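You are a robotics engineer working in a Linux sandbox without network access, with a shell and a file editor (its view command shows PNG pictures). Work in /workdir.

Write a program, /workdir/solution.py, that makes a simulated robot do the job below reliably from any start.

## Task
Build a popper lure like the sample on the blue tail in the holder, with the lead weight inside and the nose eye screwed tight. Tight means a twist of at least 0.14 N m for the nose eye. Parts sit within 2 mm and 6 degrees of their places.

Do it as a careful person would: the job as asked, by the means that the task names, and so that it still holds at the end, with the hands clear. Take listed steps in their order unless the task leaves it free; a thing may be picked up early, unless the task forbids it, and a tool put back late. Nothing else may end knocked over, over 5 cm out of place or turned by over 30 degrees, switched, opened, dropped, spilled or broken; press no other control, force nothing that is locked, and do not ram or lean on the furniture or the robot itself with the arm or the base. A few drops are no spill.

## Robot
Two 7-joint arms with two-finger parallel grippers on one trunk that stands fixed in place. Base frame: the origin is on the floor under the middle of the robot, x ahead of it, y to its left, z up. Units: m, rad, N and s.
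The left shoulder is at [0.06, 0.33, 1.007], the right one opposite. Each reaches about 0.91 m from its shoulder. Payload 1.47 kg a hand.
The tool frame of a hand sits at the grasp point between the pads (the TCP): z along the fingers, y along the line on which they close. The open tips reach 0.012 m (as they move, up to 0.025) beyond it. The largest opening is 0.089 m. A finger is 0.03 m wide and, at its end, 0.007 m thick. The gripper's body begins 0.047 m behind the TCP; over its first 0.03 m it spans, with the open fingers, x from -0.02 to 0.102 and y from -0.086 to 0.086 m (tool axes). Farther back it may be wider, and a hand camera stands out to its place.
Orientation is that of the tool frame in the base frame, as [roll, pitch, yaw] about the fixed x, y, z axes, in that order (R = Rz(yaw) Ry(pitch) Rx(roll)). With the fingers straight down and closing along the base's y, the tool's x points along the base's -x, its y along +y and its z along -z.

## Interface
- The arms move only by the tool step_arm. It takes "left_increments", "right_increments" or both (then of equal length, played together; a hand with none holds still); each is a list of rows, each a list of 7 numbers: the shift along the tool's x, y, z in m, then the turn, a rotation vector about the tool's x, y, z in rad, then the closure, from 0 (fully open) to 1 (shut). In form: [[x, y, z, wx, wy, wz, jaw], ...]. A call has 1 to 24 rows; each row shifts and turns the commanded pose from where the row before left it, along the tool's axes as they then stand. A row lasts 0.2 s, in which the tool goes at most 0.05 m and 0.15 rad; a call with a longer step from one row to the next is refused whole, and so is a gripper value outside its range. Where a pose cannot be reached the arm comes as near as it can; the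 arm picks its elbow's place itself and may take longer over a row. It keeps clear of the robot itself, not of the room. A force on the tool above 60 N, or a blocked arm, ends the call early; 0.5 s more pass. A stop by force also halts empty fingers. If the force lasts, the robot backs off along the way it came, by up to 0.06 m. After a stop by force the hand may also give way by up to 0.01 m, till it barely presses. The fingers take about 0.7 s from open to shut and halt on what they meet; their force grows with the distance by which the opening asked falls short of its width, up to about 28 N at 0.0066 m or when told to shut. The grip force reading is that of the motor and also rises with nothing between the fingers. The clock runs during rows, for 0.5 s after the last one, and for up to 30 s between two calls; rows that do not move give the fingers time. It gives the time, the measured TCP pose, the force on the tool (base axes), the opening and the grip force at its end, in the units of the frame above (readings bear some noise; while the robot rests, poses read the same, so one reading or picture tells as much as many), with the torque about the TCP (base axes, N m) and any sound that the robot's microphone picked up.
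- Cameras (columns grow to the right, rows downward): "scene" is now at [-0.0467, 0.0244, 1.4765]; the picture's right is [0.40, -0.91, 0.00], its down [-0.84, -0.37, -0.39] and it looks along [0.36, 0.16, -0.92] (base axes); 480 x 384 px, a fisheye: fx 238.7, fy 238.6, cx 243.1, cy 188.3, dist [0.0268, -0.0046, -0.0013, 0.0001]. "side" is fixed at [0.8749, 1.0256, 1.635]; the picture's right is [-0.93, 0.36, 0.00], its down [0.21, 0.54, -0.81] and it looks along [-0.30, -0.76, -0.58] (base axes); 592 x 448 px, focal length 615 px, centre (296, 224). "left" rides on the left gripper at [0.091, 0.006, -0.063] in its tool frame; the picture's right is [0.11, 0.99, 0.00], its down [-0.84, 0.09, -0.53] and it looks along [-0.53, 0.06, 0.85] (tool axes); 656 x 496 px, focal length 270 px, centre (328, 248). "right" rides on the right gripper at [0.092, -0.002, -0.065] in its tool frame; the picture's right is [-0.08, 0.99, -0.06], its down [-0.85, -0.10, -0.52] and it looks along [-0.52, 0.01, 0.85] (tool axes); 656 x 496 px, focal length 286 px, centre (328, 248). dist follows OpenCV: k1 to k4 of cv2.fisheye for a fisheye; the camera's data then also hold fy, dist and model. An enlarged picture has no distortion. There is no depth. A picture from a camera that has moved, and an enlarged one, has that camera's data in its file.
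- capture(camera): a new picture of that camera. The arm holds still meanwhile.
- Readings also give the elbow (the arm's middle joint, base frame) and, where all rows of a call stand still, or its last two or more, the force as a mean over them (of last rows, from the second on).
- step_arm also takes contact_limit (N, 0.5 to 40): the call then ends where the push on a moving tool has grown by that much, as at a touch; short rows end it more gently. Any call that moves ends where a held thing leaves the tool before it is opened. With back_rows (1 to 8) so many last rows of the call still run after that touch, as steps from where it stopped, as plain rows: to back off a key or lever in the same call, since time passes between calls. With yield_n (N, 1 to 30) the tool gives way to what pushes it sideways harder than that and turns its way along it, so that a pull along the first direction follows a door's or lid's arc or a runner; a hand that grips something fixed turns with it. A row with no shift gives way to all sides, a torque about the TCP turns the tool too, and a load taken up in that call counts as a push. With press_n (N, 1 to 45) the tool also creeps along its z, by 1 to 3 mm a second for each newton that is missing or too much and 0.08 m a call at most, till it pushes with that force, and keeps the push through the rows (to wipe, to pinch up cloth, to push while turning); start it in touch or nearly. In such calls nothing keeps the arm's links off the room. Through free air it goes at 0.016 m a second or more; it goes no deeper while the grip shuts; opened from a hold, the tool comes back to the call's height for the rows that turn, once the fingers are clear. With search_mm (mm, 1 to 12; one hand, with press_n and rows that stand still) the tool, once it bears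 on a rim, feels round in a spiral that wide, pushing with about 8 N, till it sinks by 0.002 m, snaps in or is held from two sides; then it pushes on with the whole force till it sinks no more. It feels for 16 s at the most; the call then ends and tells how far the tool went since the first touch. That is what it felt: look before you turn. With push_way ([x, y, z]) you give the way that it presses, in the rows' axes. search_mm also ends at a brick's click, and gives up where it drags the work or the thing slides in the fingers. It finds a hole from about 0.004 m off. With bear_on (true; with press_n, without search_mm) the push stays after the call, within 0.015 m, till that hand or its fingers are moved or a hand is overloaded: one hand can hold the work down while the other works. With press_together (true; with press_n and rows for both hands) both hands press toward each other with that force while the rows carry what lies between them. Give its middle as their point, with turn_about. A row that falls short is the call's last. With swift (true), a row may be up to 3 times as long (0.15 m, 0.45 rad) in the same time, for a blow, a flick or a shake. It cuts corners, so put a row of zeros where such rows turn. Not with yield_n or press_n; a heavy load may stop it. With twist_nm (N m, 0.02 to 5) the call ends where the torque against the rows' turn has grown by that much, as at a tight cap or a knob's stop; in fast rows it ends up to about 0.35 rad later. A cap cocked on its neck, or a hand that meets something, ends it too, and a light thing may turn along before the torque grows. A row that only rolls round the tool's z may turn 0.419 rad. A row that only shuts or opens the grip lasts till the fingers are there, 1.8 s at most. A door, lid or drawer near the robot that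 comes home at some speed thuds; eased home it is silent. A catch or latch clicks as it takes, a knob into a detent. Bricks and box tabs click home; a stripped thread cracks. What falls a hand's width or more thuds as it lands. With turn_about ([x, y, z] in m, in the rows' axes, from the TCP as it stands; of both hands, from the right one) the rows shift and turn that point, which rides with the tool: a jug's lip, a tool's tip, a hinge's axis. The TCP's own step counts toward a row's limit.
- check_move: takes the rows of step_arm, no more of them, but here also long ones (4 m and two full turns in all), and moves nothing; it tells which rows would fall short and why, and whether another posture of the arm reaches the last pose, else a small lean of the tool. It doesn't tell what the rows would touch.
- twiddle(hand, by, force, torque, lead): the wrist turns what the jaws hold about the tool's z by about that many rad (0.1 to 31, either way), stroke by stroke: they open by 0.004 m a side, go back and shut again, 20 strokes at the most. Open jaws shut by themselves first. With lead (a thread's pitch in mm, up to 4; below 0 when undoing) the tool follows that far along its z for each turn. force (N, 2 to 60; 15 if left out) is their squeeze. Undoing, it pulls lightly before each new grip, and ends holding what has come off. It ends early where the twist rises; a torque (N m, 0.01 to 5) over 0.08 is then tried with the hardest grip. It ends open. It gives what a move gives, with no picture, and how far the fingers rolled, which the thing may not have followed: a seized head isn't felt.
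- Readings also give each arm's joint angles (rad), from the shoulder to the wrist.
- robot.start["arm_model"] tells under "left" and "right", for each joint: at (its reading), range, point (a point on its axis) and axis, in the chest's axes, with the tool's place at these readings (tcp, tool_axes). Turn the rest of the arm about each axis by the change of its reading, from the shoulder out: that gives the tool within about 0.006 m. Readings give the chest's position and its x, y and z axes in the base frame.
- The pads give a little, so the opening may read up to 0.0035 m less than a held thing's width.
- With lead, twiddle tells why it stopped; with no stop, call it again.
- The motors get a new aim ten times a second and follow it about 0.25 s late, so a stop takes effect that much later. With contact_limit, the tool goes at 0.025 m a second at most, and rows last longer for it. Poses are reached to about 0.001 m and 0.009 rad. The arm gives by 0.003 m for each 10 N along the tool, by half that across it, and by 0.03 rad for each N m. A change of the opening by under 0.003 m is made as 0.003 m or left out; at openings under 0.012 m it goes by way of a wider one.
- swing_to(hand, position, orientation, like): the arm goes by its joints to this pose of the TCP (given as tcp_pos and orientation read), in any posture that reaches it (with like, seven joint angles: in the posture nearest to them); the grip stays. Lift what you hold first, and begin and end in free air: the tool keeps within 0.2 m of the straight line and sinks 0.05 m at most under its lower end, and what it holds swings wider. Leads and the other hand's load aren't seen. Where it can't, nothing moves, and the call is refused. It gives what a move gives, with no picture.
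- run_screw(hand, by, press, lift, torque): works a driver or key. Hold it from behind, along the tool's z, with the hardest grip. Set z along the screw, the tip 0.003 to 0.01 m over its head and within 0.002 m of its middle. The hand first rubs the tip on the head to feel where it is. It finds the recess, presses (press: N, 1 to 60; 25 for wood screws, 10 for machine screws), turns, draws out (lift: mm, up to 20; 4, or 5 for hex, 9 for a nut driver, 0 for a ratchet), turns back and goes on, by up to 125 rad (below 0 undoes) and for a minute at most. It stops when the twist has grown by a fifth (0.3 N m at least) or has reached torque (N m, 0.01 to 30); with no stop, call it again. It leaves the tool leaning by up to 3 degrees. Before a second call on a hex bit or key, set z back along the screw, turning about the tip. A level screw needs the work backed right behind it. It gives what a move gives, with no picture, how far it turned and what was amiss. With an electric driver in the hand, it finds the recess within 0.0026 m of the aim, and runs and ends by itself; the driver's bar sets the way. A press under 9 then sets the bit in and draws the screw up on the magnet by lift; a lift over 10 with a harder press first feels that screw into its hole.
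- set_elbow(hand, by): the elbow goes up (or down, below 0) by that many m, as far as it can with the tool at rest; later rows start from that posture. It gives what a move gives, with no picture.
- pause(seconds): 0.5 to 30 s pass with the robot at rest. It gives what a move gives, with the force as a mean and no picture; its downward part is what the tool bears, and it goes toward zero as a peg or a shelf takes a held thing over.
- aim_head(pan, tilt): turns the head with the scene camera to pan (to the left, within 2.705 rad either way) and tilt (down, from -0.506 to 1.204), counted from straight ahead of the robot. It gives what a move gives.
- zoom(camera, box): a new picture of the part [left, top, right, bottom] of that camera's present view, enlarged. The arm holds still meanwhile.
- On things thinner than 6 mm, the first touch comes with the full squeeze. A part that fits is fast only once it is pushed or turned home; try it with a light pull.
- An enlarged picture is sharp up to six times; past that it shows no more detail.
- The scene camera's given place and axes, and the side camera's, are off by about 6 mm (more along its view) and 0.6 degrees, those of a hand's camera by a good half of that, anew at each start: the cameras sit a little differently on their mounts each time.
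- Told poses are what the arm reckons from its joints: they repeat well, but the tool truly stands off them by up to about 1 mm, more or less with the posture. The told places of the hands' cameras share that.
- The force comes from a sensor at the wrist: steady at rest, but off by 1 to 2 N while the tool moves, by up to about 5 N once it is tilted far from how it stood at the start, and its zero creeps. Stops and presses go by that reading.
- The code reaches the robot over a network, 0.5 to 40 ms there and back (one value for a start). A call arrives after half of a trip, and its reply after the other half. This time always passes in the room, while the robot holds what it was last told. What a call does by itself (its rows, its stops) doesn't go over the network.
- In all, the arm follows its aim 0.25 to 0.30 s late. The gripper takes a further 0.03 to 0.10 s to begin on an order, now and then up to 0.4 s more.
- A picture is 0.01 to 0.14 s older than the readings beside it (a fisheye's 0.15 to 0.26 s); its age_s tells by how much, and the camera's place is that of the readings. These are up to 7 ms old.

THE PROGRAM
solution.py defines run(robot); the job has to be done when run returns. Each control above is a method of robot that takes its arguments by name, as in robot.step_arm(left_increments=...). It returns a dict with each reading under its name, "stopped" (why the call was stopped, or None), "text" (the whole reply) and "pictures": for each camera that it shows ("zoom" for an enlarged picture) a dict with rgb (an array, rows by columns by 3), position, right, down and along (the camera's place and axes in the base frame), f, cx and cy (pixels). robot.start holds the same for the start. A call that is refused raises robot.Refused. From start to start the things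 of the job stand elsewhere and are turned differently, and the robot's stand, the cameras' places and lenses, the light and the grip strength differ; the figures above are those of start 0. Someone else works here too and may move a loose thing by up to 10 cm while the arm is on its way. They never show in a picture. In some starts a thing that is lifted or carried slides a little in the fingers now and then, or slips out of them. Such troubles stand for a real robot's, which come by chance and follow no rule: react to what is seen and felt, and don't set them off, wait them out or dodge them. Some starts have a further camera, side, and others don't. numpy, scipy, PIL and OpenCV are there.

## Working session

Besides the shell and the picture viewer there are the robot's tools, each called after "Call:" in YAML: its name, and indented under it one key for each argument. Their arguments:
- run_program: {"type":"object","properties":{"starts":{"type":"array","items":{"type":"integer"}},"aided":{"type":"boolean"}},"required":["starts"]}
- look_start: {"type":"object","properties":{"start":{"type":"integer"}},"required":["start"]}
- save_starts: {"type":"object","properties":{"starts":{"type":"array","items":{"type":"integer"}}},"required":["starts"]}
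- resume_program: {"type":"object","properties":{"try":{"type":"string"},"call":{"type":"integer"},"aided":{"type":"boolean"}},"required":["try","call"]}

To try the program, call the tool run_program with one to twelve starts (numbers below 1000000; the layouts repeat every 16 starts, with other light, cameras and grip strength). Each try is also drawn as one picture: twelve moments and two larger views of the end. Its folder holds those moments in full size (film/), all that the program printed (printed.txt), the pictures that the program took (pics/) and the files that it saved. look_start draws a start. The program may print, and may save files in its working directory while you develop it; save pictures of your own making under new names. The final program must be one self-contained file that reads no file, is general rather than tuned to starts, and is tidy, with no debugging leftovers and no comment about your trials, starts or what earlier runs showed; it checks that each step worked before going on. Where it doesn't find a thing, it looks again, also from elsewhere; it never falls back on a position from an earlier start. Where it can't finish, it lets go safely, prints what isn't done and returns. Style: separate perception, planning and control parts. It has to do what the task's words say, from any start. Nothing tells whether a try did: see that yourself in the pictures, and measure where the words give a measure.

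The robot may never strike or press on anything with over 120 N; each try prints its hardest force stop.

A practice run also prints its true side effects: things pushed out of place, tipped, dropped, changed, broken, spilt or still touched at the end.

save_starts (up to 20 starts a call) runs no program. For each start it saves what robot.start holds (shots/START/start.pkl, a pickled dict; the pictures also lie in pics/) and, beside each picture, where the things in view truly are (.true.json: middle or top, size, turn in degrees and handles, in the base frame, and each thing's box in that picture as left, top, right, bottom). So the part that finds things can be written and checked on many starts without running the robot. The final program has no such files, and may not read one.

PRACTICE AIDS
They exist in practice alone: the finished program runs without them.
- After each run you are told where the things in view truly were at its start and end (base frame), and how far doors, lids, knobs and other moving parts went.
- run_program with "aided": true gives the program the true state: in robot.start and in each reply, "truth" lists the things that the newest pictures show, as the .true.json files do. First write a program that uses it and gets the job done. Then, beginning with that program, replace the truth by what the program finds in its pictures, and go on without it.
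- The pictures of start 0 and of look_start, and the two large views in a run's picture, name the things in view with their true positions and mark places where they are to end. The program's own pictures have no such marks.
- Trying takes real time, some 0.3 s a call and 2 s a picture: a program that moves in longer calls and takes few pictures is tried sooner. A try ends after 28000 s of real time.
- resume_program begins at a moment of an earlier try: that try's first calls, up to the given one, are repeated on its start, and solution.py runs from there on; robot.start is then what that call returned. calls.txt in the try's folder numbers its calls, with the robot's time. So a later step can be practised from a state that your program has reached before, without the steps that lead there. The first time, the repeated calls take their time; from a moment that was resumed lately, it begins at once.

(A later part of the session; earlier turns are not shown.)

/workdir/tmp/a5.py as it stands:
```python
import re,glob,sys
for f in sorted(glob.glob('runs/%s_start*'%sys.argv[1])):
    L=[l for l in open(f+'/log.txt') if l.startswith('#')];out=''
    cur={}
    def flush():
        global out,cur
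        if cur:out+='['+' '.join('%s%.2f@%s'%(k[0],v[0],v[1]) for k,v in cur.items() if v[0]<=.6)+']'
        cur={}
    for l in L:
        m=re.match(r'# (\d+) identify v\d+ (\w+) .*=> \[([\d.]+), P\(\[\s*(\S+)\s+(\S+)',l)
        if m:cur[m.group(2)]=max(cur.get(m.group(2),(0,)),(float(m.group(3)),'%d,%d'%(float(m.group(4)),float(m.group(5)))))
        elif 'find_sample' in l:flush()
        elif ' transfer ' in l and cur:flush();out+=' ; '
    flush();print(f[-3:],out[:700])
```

View /workdir/runs/027_start174/film.png

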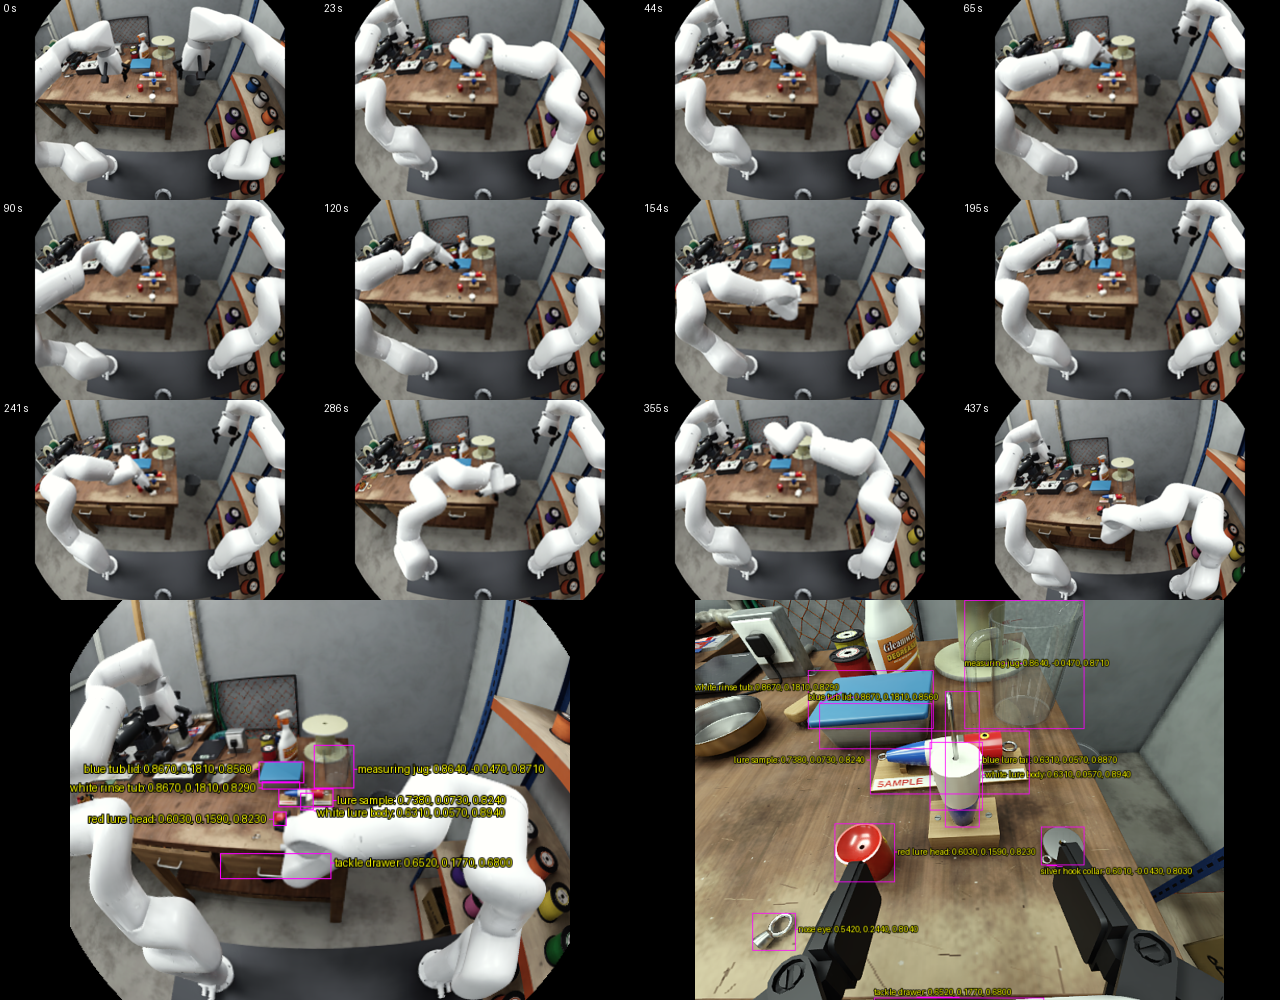

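```bash
cd /workdir && python3 tmp/a5.py 027; grep "find_sample\|identify" runs/027_start174/log.txt | awk '$2>55 && $2<106' | cut -c1-130 | head -30; grep -n "transfer  red\|transfer  white" runs/026_start154/log.txt runs/026_start174/log.txt | cut -c1-200
```

```text
174 [] ; [] ; [w0.41@612,-166 n0.40@615,-161][] ; 
# 60 find_sample v60 P([630.5  56.8 872. ] yaw-93.1 tilt0.0) => P([748.2 101.4 828.1] yaw-1.6 tilt90.0) 0.6s
# 65 identify v65 red head [603.1 159.8 823. ] 0.799 => [0.885, P([603.1 159.5 799. ] yaw0.0 tilt0.0)] 0.4s
# 66 identify v66 white body [607.  -31.9 821.5] 0.799 => [0.319, P([608.1 -31.9 799. ] yaw0.0 tilt0.0)] 0.4s
# 67 identify v67 white body [835.7 115.1 821.5] 0.799 => [0.319, P([834.5 140.  817.6] yaw0.0 tilt87.0)] 0.4s
# 68 identify v68 white body [896.2 336.  821.5] 0.799 => [0.303, P([889.1 357.  817.6] yaw54.3 tilt87.0)] 0.4s
# 69 identify v69 white body [ 639.3 -157.   818.8] 0.799 => [0.324, P([ 614.8 -155.7  817.6] yaw84.4 tilt87.0)] 0.4s
# 70 identify v70 white body [ 591.1 -155.6  818.8] 0.799 => [0.393, P([ 612.9 -166.5  817.6] yaw-90.9 tilt87.0)] 0.4s
# 71 identify v71 white body [834.5 118.4 818.8] 0.799 => [0.294, P([833.8 140.1 817.6] yaw0.6 tilt87.0)] 0.4s
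# 72 identify v72 white body [607.7 -34.5 821.5] 0.799 => [0.276, P([608.3 -31.8 799. ] yaw0.0 tilt0.0)] 0.4s
# 73 identify v73 white body [838.9 114.4 821.5] 0.799 => [0.329, P([833.6 140.  817.6] yaw1.2 tilt87.0)] 0.4s
# 74 identify v74 white body [ 842.  -145.6  821.5] 0.799 => [0.173, P([ 836.5 -156.5  817.6] yaw129.8 tilt87.0)] 0.4s
# 75 identify v75 hook collar [604.8 -46.6 803. ] 0.799 => [0.643, P([604.9 -46.2 799. ] yaw126.1 tilt0.0)] 0.5s
# 76 identify v76 nose eye [542.4  61.  803.7] 0.799 => [0.262, P([542.9  44.8 806.5] yaw172.5 tilt100.0)] 0.7s
# 77 identify v77 nose eye [690.5 158.3 803.7] 0.799 => [0.158, P([704.5 168.9 799. ] yaw75.0 tilt0.0)] 0.6s
# 78 identify v78 nose eye [829.3 111.5 803.7] 0.799 => [0.364, P([827.5  97.4 799. ] yaw177.7 tilt0.0)] 0.6s
# 79 identify v79 nose eye [ 615.5 -161.8  815.5] 0.799 => [0.404, P([ 615.6 -161.4  799. ] yaw83.8 tilt0.0)] 0.7s
# 80 identify v80 nose eye [875.7  94.9 815.5] 0.799 => [0.344, P([863.6  95.9 799. ] yaw177.7 tilt0.0)] 0.6s
# 81 identify v81 nose eye [ 856.4 -113.8  815.5] 0.799 => [0.366, P([ 856.7 -114.7  799. ] yaw-45.9 tilt0.0)] 0.7s
# 82 identify v82 white body [607.7 -30.9 821.5] 0.799 => [0.196, P([607.4 -30.5 799. ] yaw0.0 tilt0.0)] 0.4s
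# 83 identify v83 white body [835.7 115.1 821.5] 0.799 => [0.316, P([834.4 140.  817.6] yaw0.1 tilt87.0)] 0.4s
# 84 identify v84 white body [896.2 336.  821.5] 0.799 => [0.291, P([889.  356.9 817.6] yaw54.4 tilt87.0)] 0.4s
# 85 identify v85 white body [ 639.3 -157.   818.8] 0.799 => [0.312, P([ 614.8 -155.7  817.6] yaw84.3 tilt87.0)] 0.4s
# 86 identify v86 white body [ 591.1 -155.6  818.8] 0.799 => [0.413, P([ 612.9 -166.5  817.6] yaw-90.9 tilt87.0)] 0.4s
# 87 identify v87 white body [834.5 118.4 818.8] 0.799 => [0.305, P([833.5 140.1 817.6] yaw1.1 tilt87.0)] 0.4s
# 88 identify v88 white body [838.9 114.4 821.5] 0.799 => [0.316, P([833.7 139.9 817.6] yaw0.8 tilt87.0)] 0.4s
# 89 identify v89 white body [ 842.  -145.6  821.5] 0.799 => [0.168, P([ 836.6 -156.6  817.6] yaw129.8 tilt87.0)] 0.4s
# 90 identify v90 white body [868.9 113.2 821.5] 0.799 => [0.181, P([885.7 138.7 817.6] yaw-1.0 tilt87.0)] 0.4s
# 91 identify v91 nose eye [542.4  61.  803.7] 0.799 => [0.268, P([547.   44.3 806.5] yaw172.4 tilt100.0)] 0.7s
# 92 identify v92 nose eye [690.5 158.3 803.7] 0.799 => [0.165, P([705.  170.2 799. ] yaw75.6 tilt0.0)] 0.7s
# 93 identify v93 nose eye [829.3 111.5 803.7] 0.799 => [0.199, P([830.  97. 799.] yaw-179.6 tilt0.0)] 0.7s
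runs/026_start154/log.txt:214:# 112 transfer  white body => T(R P([616.5 159.2 856.7] yaw45.0 tilt155.0) -> P([ 706.  -106.4  931. ] yaw26.2 tilt155.0) wire=True) 1.6s
runs/026_start154/log.txt:272:# 138 transfer  white body => T(R P([639.1  90.  856.7] yaw30.0 tilt155.0) -> P([ 706.  -106.4  931.7] yaw26.2 tilt155.0) wire=True) 0.8s
runs/026_start154/log.txt:395:# 198 transfer  red head => T(R P([710.3  64.2 857.4] yaw30.0 tilt155.0) -> P([ 705.4 -106.6  985.4] yaw26.2 tilt155.0) wire=True) 0.9s
runs/026_start174/log.txt:244:# 126 transfer  white body => T(L P([508.3  66.9 855.1] yaw-60.0 tilt155.0) -> P([629.8  57.5 930.1] yaw-33.1 tilt155.0) wire=True) 1.0s
runs/026_start174/log.txt:305:# 152 transfer  white body => None 0.1s
runs/026_start174/log.txt:389:# 190 transfer  white body => T(L P([550.   86.9 831.1] yaw-73.4 tilt155.0) -> P([624.6  47.  920.4] yaw-123.1 tilt118.0) wire=True) 1.0s
runs/026_start174/log.txt:443:# 214 transfer  white body => None 1.8s
runs/026_start174/log.txt:501:# 238 transfer  white body => None 1.9s
runs/026_start174/log.txt:549:# 257 transfer  white body => None 2.2s
```

```bash
cd /workdir && cat build.sh && wc -l src/*
```

```text
#!/bin/bash
# build.sh            -> final program;  build.sh dev [extra.py] -> with logging hook
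cat src/p*.py > solution.py
if [ "$1" = dev ]; then cat devhook.py >> solution.py; shift; for f in "$@"; do cat $f >> solution.py; done; fi
python3 -m py_compile solution.py && wc -l solution.py
  104 src/p0_geometry.py
  211 src/p1_shapes.py
  140 src/p2_vision.py
  238 src/p3_scene.py
  123 src/p4_kinematics.py
  286 src/p5_planner.py
  157 src/p6_control.py
  374 src/p7_job.py
 1633 total
```

```bash
cd /workdir && cat src/p0* src/p1* src/p2*
```

```text
"""Builds the popper lure on the tail that stands in the holder."""

from contextlib import suppress
from copy import copy
from dataclasses import dataclass
from itertools import islice, product
from operator import itemgetter

import cv2
import numpy as np
from scipy.optimize import least_squares
from scipy.spatial.transform import Rotation

MM = 0.001
DEG = np.pi / 180
UP = np.array([0.0, 0.0, 1.0])
AHEAD = np.array([1.0, 0.0, 0.0])
LEVEL = np.array([1.0, 1.0, 0.0])


# =============================================================================
# Geometry
# =============================================================================

def rotation(vector):
    return cv2.Rodrigues(np.asarray(vector, float))[0]


def rotation_vector(matrix):
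    return Rotation.from_matrix(matrix).as_rotvec()


def tilted(yaw, tilt):
    return rotation(yaw * UP) @ rotation([tilt, 0, 0])


def unit(vector):
    return vector / (np.linalg.norm(vector, axis=-1, keepdims=True) + 1e-12)


def wrap(angle, period=2 * np.pi):
    return (angle + period / 2) % period - period / 2


def heading(vector):
    return np.arctan2(vector[1], vector[0])


def angle_between(a, b):
    return np.arctan2(np.linalg.norm(np.cross(a, b)), a @ b)


def shortest_turn(a, b):
    """The rotation vector that takes direction a to direction b."""
    return unit(np.cross(a, b)) * angle_between(a, b)


class Pose:
    """A rigid placement: rotation matrix R and position p."""

    def __init__(self, p=(0, 0, 0), R=np.eye(3)):
        self.p = np.array(p, float)
        self.R = np.array(R, float)

    def __mul__(self, other):
        return Pose(self(other.p), self.R @ other.R)

    def __call__(self, points):
        return np.asarray(points) @ self.R.T + self.p

    def inverse(self):
        return Pose(-self.R.T @ self.p, self.R.T)

    def shifted(self, by):
        return Pose(self.p + by, self.R)

    def at_height(self, z):
        return Pose([self.p[0], self.p[1], z], self.R)

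    def turned(self, vector, about):
        turn = rotation(vector)
        return Pose(about + turn @ (self.p - about), turn @ self.R)

    def spun(self, angle):
        """Turned about its own z axis."""
        return Pose(self.p, self.R @ rotation(angle * UP))

    @property
    def axis(self):
        return self.R[:, 2]

    @property
    def yaw(self):
        return heading(self.R[:, 0])


def stands(pose):
    return abs(pose.axis[2]) > 0.7


def upside_down(pose):
    return pose.axis[2] < -0.7


# =============================================================================
# Shapes of the things
# =============================================================================

CLOUD_STEP = 4 * MM


def circle(radius, z, count):
    a = np.linspace(0, 2 * np.pi, count, endpoint=False)
    return np.c_[radius * np.cos(a), radius * np.sin(a), np.full(count, z)]


def box_corners(box):
    return np.stack(np.meshgrid(*box.T), axis=-1).reshape(-1, 3)


def box_cloud(box):
    ticks = [np.linspace(low, high, int((high - low) / (1.5 * CLOUD_STEP)) + 2) for low, high in box.T]
    points = np.stack(np.meshgrid(*ticks), axis=-1).reshape(-1, 3)
    return points[np.any((points == box[0]) | (points == box[1]), axis=1)]


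class Lathe:
    """A solid of revolution, given by its section as (radius, height) corners in mm.

    `rims` lists the corners that show as circles, `flanks` the sides that show in silhouette.
    """

    CELL = 0.05 * MM

    def __init__(self, section, rims, flanks=(), place=Pose()):
        self.section = np.array(section, float) * MM
        self.rims, self.flanks, self.place = rims, flanks, place
        self.corner = np.array([0.0, self.section[:, 1].min() - MM])
        cells = np.round((self.section - self.corner) / self.CELL).astype(np.int32)
        solid = np.zeros(cells.max(0)[::-1] + 20, np.uint8)
        self.solid = cv2.erode(cv2.fillPoly(solid, [cells], 1), np.ones((5, 5))) > 0

    def contains(self, points):
        local = self.place.inverse()(points)
        col = np.hypot(local[..., 0], local[..., 1]) / self.CELL
        row = (local[..., 2] - self.corner[1]) / self.CELL
        rows, cols = self.solid.shape
        return self.solid[np.clip(row, 0, rows - 1).astype(int), np.clip(col, 0, cols - 1).astype(int)]

    def cloud(self):
        """Points all over the surface."""
        for a, b in zip(self.section, np.roll(self.section, -1, 0)):
            for radius, z in np.linspace(a, b, int(np.linalg.norm(b - a) / CLOUD_STEP) + 1, endpoint=False):
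                yield self.place(circle(radius, z, int(2 * np.pi * radius / CLOUD_STEP) // 4 * 4 + 4))

    def curves(self, eye):
        """Points and tangents of the curves that may show from `eye`."""
        eye = self.place.inverse()(eye)
        for radius, z in self.section[list(self.rims)]:
            points = circle(radius, z, int(24 + 2000 * radius))
            yield self.place(points), unit(np.cross(UP, points)) @ self.place.R.T
        for i in self.flanks:
            (r0, z0), (r1, z1) = self.section[i:i + 2]
            cosine = (r0 + (r1 - r0) / (z1 - z0) * (eye[2] - z0)) / (np.hypot(*eye[:2]) + 1e-9)
            if abs(cosine) > 0.95:
                continue
            for a in heading(eye) + np.array([-1, 1]) * np.arccos(cosine):
                low = np.array([r0 * np.cos(a), r0 * np.sin(a), z0])
                run = np.array([r1 * np.cos(a), r1 * np.sin(a), z1]) - low
                count = int(np.linalg.norm(np.cross(run, unit(eye - low))) / (1.2 * MM))
                along = (np.arange(count)[:, None] + 0.5) / max(count, 1)
                yield self.place(low + along * run), np.tile(self.place.R @ unit(run), (count, 1))


class Shape:
    """A thing made of solids of revolution."""

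    RAY = np.geomspace(0.3 * MM, 110 * MM, 36)[:, None]

    def __init__(self, *lathes):
        self.lathes = lathes
        self.cloud = np.concatenate([points for lathe in lathes for points in lathe.cloud()])

    def hides(self, points, eye):
        rays = points[:, None] + unit(eye - points)[:, None] * self.RAY
        return np.any([lathe.contains(rays).any(1) for lathe in self.lathes], axis=0)

    def outline(self, eye):
        """Points and tangents of the edges that show from `eye`, in the thing's frame."""
        curves = [curve for lathe in self.lathes for curve in lathe.curves(eye)]
        points, tangents = (np.concatenate(column) for column in zip(*curves))
        seen = ~self.hides(points, eye)
        return points[seen], tangents[seen]


def ring(radius, tube, place):
    """A ring of ten-sided wire."""
    a = np.arange(10) * np.pi / 5
    return Lathe(np.c_[radius + tube * np.cos(a), tube * np.sin(a)], [1, 2, 3, 4, 6, 7, 8, 9], place=place)


def bead(radius, height):
    """A bevelled cylinder with a countersunk bore."""
    lower = [(2.5, 1.5), (4, 0), (radius - 1, 0), (radius, 1)]
    return Lathe(lower + [(r, height - z) for r, z in lower[::-1]], range(8), [3])


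def painted_eye(side):
    place = Pose([0, side * 21 * MM, PAINTED_EYE_HEIGHT], rotation([-side * np.pi / 2, 0, 0]))
    return Lathe([(0, -1), (6, -1), (6, 0.5), (5, 1.3), (3, 1.3), (0, 1.3)], [2, 4], place=place)


def disc(radius, place=Pose()):
    return Lathe([(0, -1), (radius - 0.5, -1), (radius, 0), (0, 0)], [2], place=place)


@dataclass(frozen=True, eq=False)
class Part:
    """A loose part. Its frame has z along the wire, from the face that goes down."""

    name: str
    shape: Shape
    width: float            # between the fingers
    height: float
    seat: float             # height of its place over the top of the tail
    let_go: float           # height at which it is let go on the wire
    tilts: tuple            # of its axis, in degrees, in each way that it can rest; the usual one first
    grip: float             # height of the point that is taken between the pads
    overlap: float          # how far below that point the pads may reach
    lean: float = 25        # the best lean of the tool, in degrees
    period: float = 0       # the turn about the wire after which it looks the same; 0 if it is round

    @property
    def middle(self):
        return self.height / 2 * UP

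    @property
    def opening(self):
        return self.width + 12 * MM

    def resting(self, axes, spot):
        """Its pose when it lies on a spot of the table with these axes."""
        return Pose(spot - axes @ self.middle, axes).at_height(spot[2] - (self.shape.cloud @ axes[2]).min())


WIRE_LENGTH = 100 * MM
TAIL_HEIGHT = 73 * MM
SAMPLE_HEIGHT = 29.5 * MM
PAINTED_EYE_HEIGHT = 28 * MM
RING_THICKNESS = 4.4 * MM
THREAD_PITCH = 0.7 * MM
HOLDER_BOX = np.array([[-37, -25, -73], [37, 25, -37]]) * MM
SAMPLE_BOARD = np.array([[-41, -30, -80], [25, -24, 137]]) * MM

HOOK_RING = ring(4.05, 1.1, Pose([25.5 * MM, 0, 4 * MM]))
BODY_BARREL = Lathe([(7.5, 0), (17.5, 0), (19.8, 22.5), (21, 45), (2.5, 45), (2.5, 10), (7.5, 10)],
                    [0, 1, 3, 4], [1, 2])
HEAD_CUP = Lathe([(2.5, 0), (21, 0), (21.5, 25), (22.5, 48), (20.5, 48), (15, 42), (9, 39), (2.5, 38)],
                 [0, 1, 3, 4, 7], [1, 2])
NOSE_NUT = Lathe([(0, 0), (2.3, 0), (6.2, 0), (7, 0.8), (5.5, 11), (2.5, 13), (0, 13)], [1, 2, 3, 4], [3])
NOSE_RING = ring(9, 2.2, Pose([0, 0, 21.8 * MM], rotation([np.pi / 2, 0, 0])))
TAIL_CONE = Lathe([(0, -37), (12.5, -37), (17.5, 0), (8.3, 0), (7.5, -1), (7.5, -11), (0, -11)], [2, 3])

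WEIGHT = Part("lead weight", Shape(bead(7, 20)), 14 * MM, 20 * MM, seat=-11 * MM, let_go=-3 * MM,
              tilts=(0, 90), grip=16 * MM, overlap=8 * MM, lean=38)
BODY = Part("white body", Shape(BODY_BARREL), 42 * MM, 45 * MM, seat=0, let_go=2 * MM,
            tilts=(0, 87, 180), grip=45 * MM, overlap=15 * MM)
COLLAR = Part("hook collar", Shape(bead(21.2, 8), HOOK_RING), 42.4 * MM, 8 * MM, seat=45 * MM, let_go=49 * MM,
              tilts=(0,), grip=4.5 * MM, overlap=4.5 * MM, lean=15, period=2 * np.pi)
HEAD = Part("red head", Shape(HEAD_CUP), 45 * MM, 48 * MM, seat=53 * MM, let_go=55 * MM,
            tilts=(0, 88, 180), grip=48 * MM, overlap=17 * MM, period=np.pi)
NOSE = Part("nose eye", Shape(NOSE_NUT, NOSE_RING), 22.4 * MM, 33 * MM, seat=91.5 * MM, let_go=95.5 * MM,
            tilts=(100, 0), grip=21.8 * MM, overlap=8 * MM, lean=0, period=np.pi)
PARTS = (WEIGHT, BODY, COLLAR, HEAD, NOSE)

TAIL = Shape(TAIL_CONE)
TAIL_RIM = Shape(disc(17.5))
TAIL_AND_SCREWS = Shape(TAIL_CONE, *[disc(3.5, Pose([x * MM, 0, -37.6 * MM])) for x in (-27, 27)])
WIRE = Shape(Lathe([(0, -100), (2, -100), (2, -12), (2, -2), (1, 0), (0, 0)], [3, 4], [2]))
WIRE_END = Shape(disc(1))
WEIGHT_TOP = Shape(Lathe([(2.5, 11), (7, 11), (7, 19), (6, 20), (4, 20), (2.5, 18.5)], [2, 3, 4], [1]))
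NOSE_TOP = Shape(NOSE_RING, Lathe([(0, 5), (6.4, 5), (5.5, 11), (2.5, 13), (0, 13)], [2], [1]))
COLLAR_DISC = Shape(bead(21.2, 8))
PAINTED_HEAD = Shape(HEAD_CUP, painted_eye(1), painted_eye(-1))
SAMPLE = Shape(Lathe([(0, -55), (7, -55), (13.5, -27), (17.5, 0), (19.8, 22.5), (21, 45), (21, 53), (22.5, 101),
                      (0, 101)], [1, 3, 5, 6, 7], [1, 2, 3, 4, 6]))
SAMPLE_CLOUD = np.concatenate([SAMPLE.cloud, box_cloud(SAMPLE_BOARD), NOSE.shape.cloud - 0.088 * UP,
                               *[part.shape.cloud + part.seat * UP for part in (COLLAR, NOSE)]])

FULL_OPENING = 0.089
CAMERA_PLACE = np.array([0.091, 0, -0.064])
PAD_HALF_WIDTH = 16 * MM
PAD_CORNER = 4 * MM
PALM_BOXES = np.array([[[-26, -53, -90], [26, 53, -47]],
                       [[-38, -53, -280], [38, 53, -90]],
                       [[-56, -17, -127], [-30, 17, -78]],
                       [[66, -25, -107], [113, 25, -58]],
                       [[30, -12, -132], [80, 12, -85]]]) * MM


def fingertip(width):
    """How far the fingertips reach beyond the TCP at this opening."""
    return np.sqrt(0.0547 ** 2 - (0.035 - (FULL_OPENING - width) / 2) ** 2) - 0.030


def finger_boxes(width):
    """Boxes round the fingers, as pairs of corners in the tool's frame."""
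    boxes = np.array([[[-16, 0, -40], [16, 7, 0]],
                      [[-9, 7, -45], [9, 14, -8]],
                      [[-14, 0, -58], [14, 28, -40]],
                      [[-14, 0, -100], [14, 53, -58]]]) * MM + [0, width / 2, fingertip(width)]
    boxes[..., 1] = np.minimum(boxes[..., 1], 0.087)
    return np.sort(np.r_[boxes, boxes * [1, -1, 1]], axis=1)


# =============================================================================
# Perception
# =============================================================================

class View:
    """A pinhole picture with its camera's pose. `mount` corrects the pose that the robot tells."""

    def __init__(self, picture, mount=Pose()):
        axes = np.array([picture["right"], picture["down"], picture["along"]]).T
        self.told = Pose(picture["position"], Rotation.from_matrix(axes).as_matrix())
        self.camera = self.told * mount
        self.f = picture["f"]
        self.centre = np.array([picture["cx"], picture["cy"]]) - 0.5
        self.rgb = picture["rgb"]
        self.size = np.array(self.rgb.shape[1::-1])
        self.smooth = cv2.GaussianBlur(self.rgb.astype(np.float32), (0, 0), 1.0)
        self.clear = np.ones(self.rgb.shape[:2], np.uint8)
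        self.fields = {}

    def project(self, points):
        local = (np.asarray(points) - self.camera.p) @ self.camera.R
        return self.centre + self.f * local[..., :2] / np.maximum(local[..., 2:], 1e-3)

    def ray(self, pixel):
        return self.camera.R @ np.append((pixel - self.centre) / self.f, 1.0)

    def on_plane(self, pixel, point, normal=UP):
        ray = self.ray(pixel)
        return self.camera.p + ray * ((point - self.camera.p) @ normal) / (ray @ normal)

    def pixels_per_metre(self, point):
        return self.f / max((point - self.camera.p) @ self.camera.axis, 1e-3)

    def without(self, clouds):
        """The same view, blind to the things that these points outline."""
        view = copy(self)
        view.clear = self.clear.copy()
        for cloud in clouds:
            hull = cv2.convexHull(np.clip(self.project(cloud), -2e4, 2e4).astype(np.int32))
            cv2.fillConvexPoly(view.clear, hull, 0)
        return view

    def shows(self, pixels):
        inside = np.all((pixels > 2) & (pixels < self.size - 3), axis=-1)
        index = np.clip(pixels, 0, self.size - 1).astype(int)
        return inside & (self.clear[index[..., 1], index[..., 0]] > 0)

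    def colours(self, pixels):
        grid = np.asarray(pixels, np.float32)
        return cv2.remap(self.smooth, grid, None, cv2.INTER_LINEAR, borderMode=cv2.BORDER_REPLICATE)

    def edge_field(self, step):
        """Edge directions as vectors at twice their angle, one for each step x step pixels."""
        if step not in self.fields:
            fine = max(step // 2, 1)
            image = self.smooth if step == 1 else cv2.GaussianBlur(self.smooth, (0, 0), 0.5 * fine)
            gradient = (cv2.Sobel(image, -1, 1, 0) + 1j * cv2.Sobel(image, -1, 0, 1)) / 8
            tensor = (gradient ** 2).mean(2)
            floor = (1.5 + 0.025 * image.mean(2)) ** 2 / fine
            field = tensor / (np.abs(tensor) + floor)
            self.fields[step] = cv2.GaussianBlur(np.dstack([field.real, field.imag]), (0, 0), 0.5 * step)
        return self.fields[step][::step, ::step] * self.clear[::step, ::step, None]

    def outline(self, shape, pose):
        """The thing's edge points in its own frame, their pixels and their normals in the picture."""
        points, tangents = shape.outline(pose.inverse()(self.camera.p))
        pixels = self.project(pose(points))
        along = unit(self.project(pose(points + 1e-5 * tangents)) - pixels)
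        return points, pixels, along[:, ::-1] * [1, -1]


def slide_outline(view, shape, pose, reach, grain, normal=UP):
    """Slides the thing in a plane by up to `reach` to where its outline lies best on edges.

    Returns the score and the pose.
    """
    scale = view.pixels_per_metre(pose.p)
    step = max(int(round(grain * scale)), 1)
    span = int(reach * scale / step) + 1
    points, pixels, normals = view.outline(shape, pose)
    near = np.all(np.abs(pixels - view.size / 2) < view.size / 2 + span * step, axis=1)
    if not near.any():
        return 0.0, pose
    cells = np.round(pixels[near] / step).astype(int)
    corner, size = cells.min(0), np.ptp(cells, axis=0) + 1
    x, y = normals[near].T
    template = np.zeros((size[1], size[0], 2), np.float32)
    np.add.at(template, tuple((cells - corner).T[::-1]), np.c_[x * x - y * y, 2 * x * y])
    window = cv2.warpAffine(view.edge_field(step), np.c_[np.eye(2), span - corner], tuple(size + 2 * span))
    _, score, _, best = cv2.minMaxLoc(cv2.matchTemplate(window, template, cv2.TM_CCORR))
    middle = pose(points.mean(0))
    found = view.on_plane(view.project(middle) + step * (np.array(best) - span), middle, normal)
    return score / len(points), pose.shifted(found - middle)


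def nearest_edges(view, pixels, normals, reach):
    """Offsets along the normals to the nearest clear edge, and which points have one."""
    offsets = np.arange(-int(reach) - 3, int(reach) + 4)
    grid = pixels[:, None] + normals[:, None] * offsets[:, None]
    along = (normals[:, ::-1] * [1, -1])[:, None]
    colours = np.mean([view.colours(grid + k * along) for k in (-2, 0, 2)], axis=0)
    slope = np.linalg.norm(colours[:, 2:] - colours[:, :-2], axis=2) / 2
    left, middle, right = slope[:, :-2], slope[:, 1:-1], slope[:, 2:]
    peak = (middle > left) & (middle >= right) & (middle > 2.5)
    merit = np.where(peak, np.sqrt(middle) * np.exp(-(offsets[2:-2] / reach) ** 2), 0)
    best = np.arange(len(pixels)), merit.argmax(1)
    bend = np.minimum(left[best] - 2 * middle[best] + right[best], -1e-6)
    found = offsets[2:-2][best[1]] + np.clip(0.5 * (left[best] - right[best]) / bend, -1, 1)
    return found, peak[best]


def fit_outline(view, shape, pose, shift, turn=0, pivot=(0, 0, 0), reach=1.2 * MM):
    """Settles the outline on the picture's edges.

    `shift` and `turn` tell by base axis how far the pose may plausibly be off, about the thing's point `pivot`.
    Returns the share of the outline that lies on edges, and the pose.
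    """
    about = pose(pivot)
    scale = view.pixels_per_metre(about)

    def placed(x):
        return pose.turned(x[3:] * turn, about).shifted(x[:3] * shift)

    x = np.zeros(6)
    for shrink in (1, 1, 0.7, 0.5, 0.35, 0.25, 0.2, 0.2):
        points, pixels, normals = view.outline(shape, placed(x))
        seen = view.shows(pixels)
        if seen.sum() < max(12, 0.4 * len(seen)):
            return 0.0, pose
        points, pixels, normals = points[seen], pixels[seen], normals[seen]
        window = np.clip(shrink * reach * scale, 2.5, 30)
        offsets, found = nearest_edges(view, pixels, normals, window)
        moved = [view.project(placed(x + 1e-3 * e)(points)) - pixels for e in np.eye(6)]
        jacobian = np.sum(np.array(moved) * normals, axis=2).T / 1e-3
        spread = 0.3 * window
        weights = found / (1 + (offsets / spread) ** 2) ** 2 / (2 * spread) ** 2
        x += np.linalg.solve(np.eye(6) + (jacobian.T * weights) @ jacobian, jacobian.T @ (weights * offsets) - x)
    return np.mean(found & (np.abs(offsets) < 1.3)), placed(x)
```

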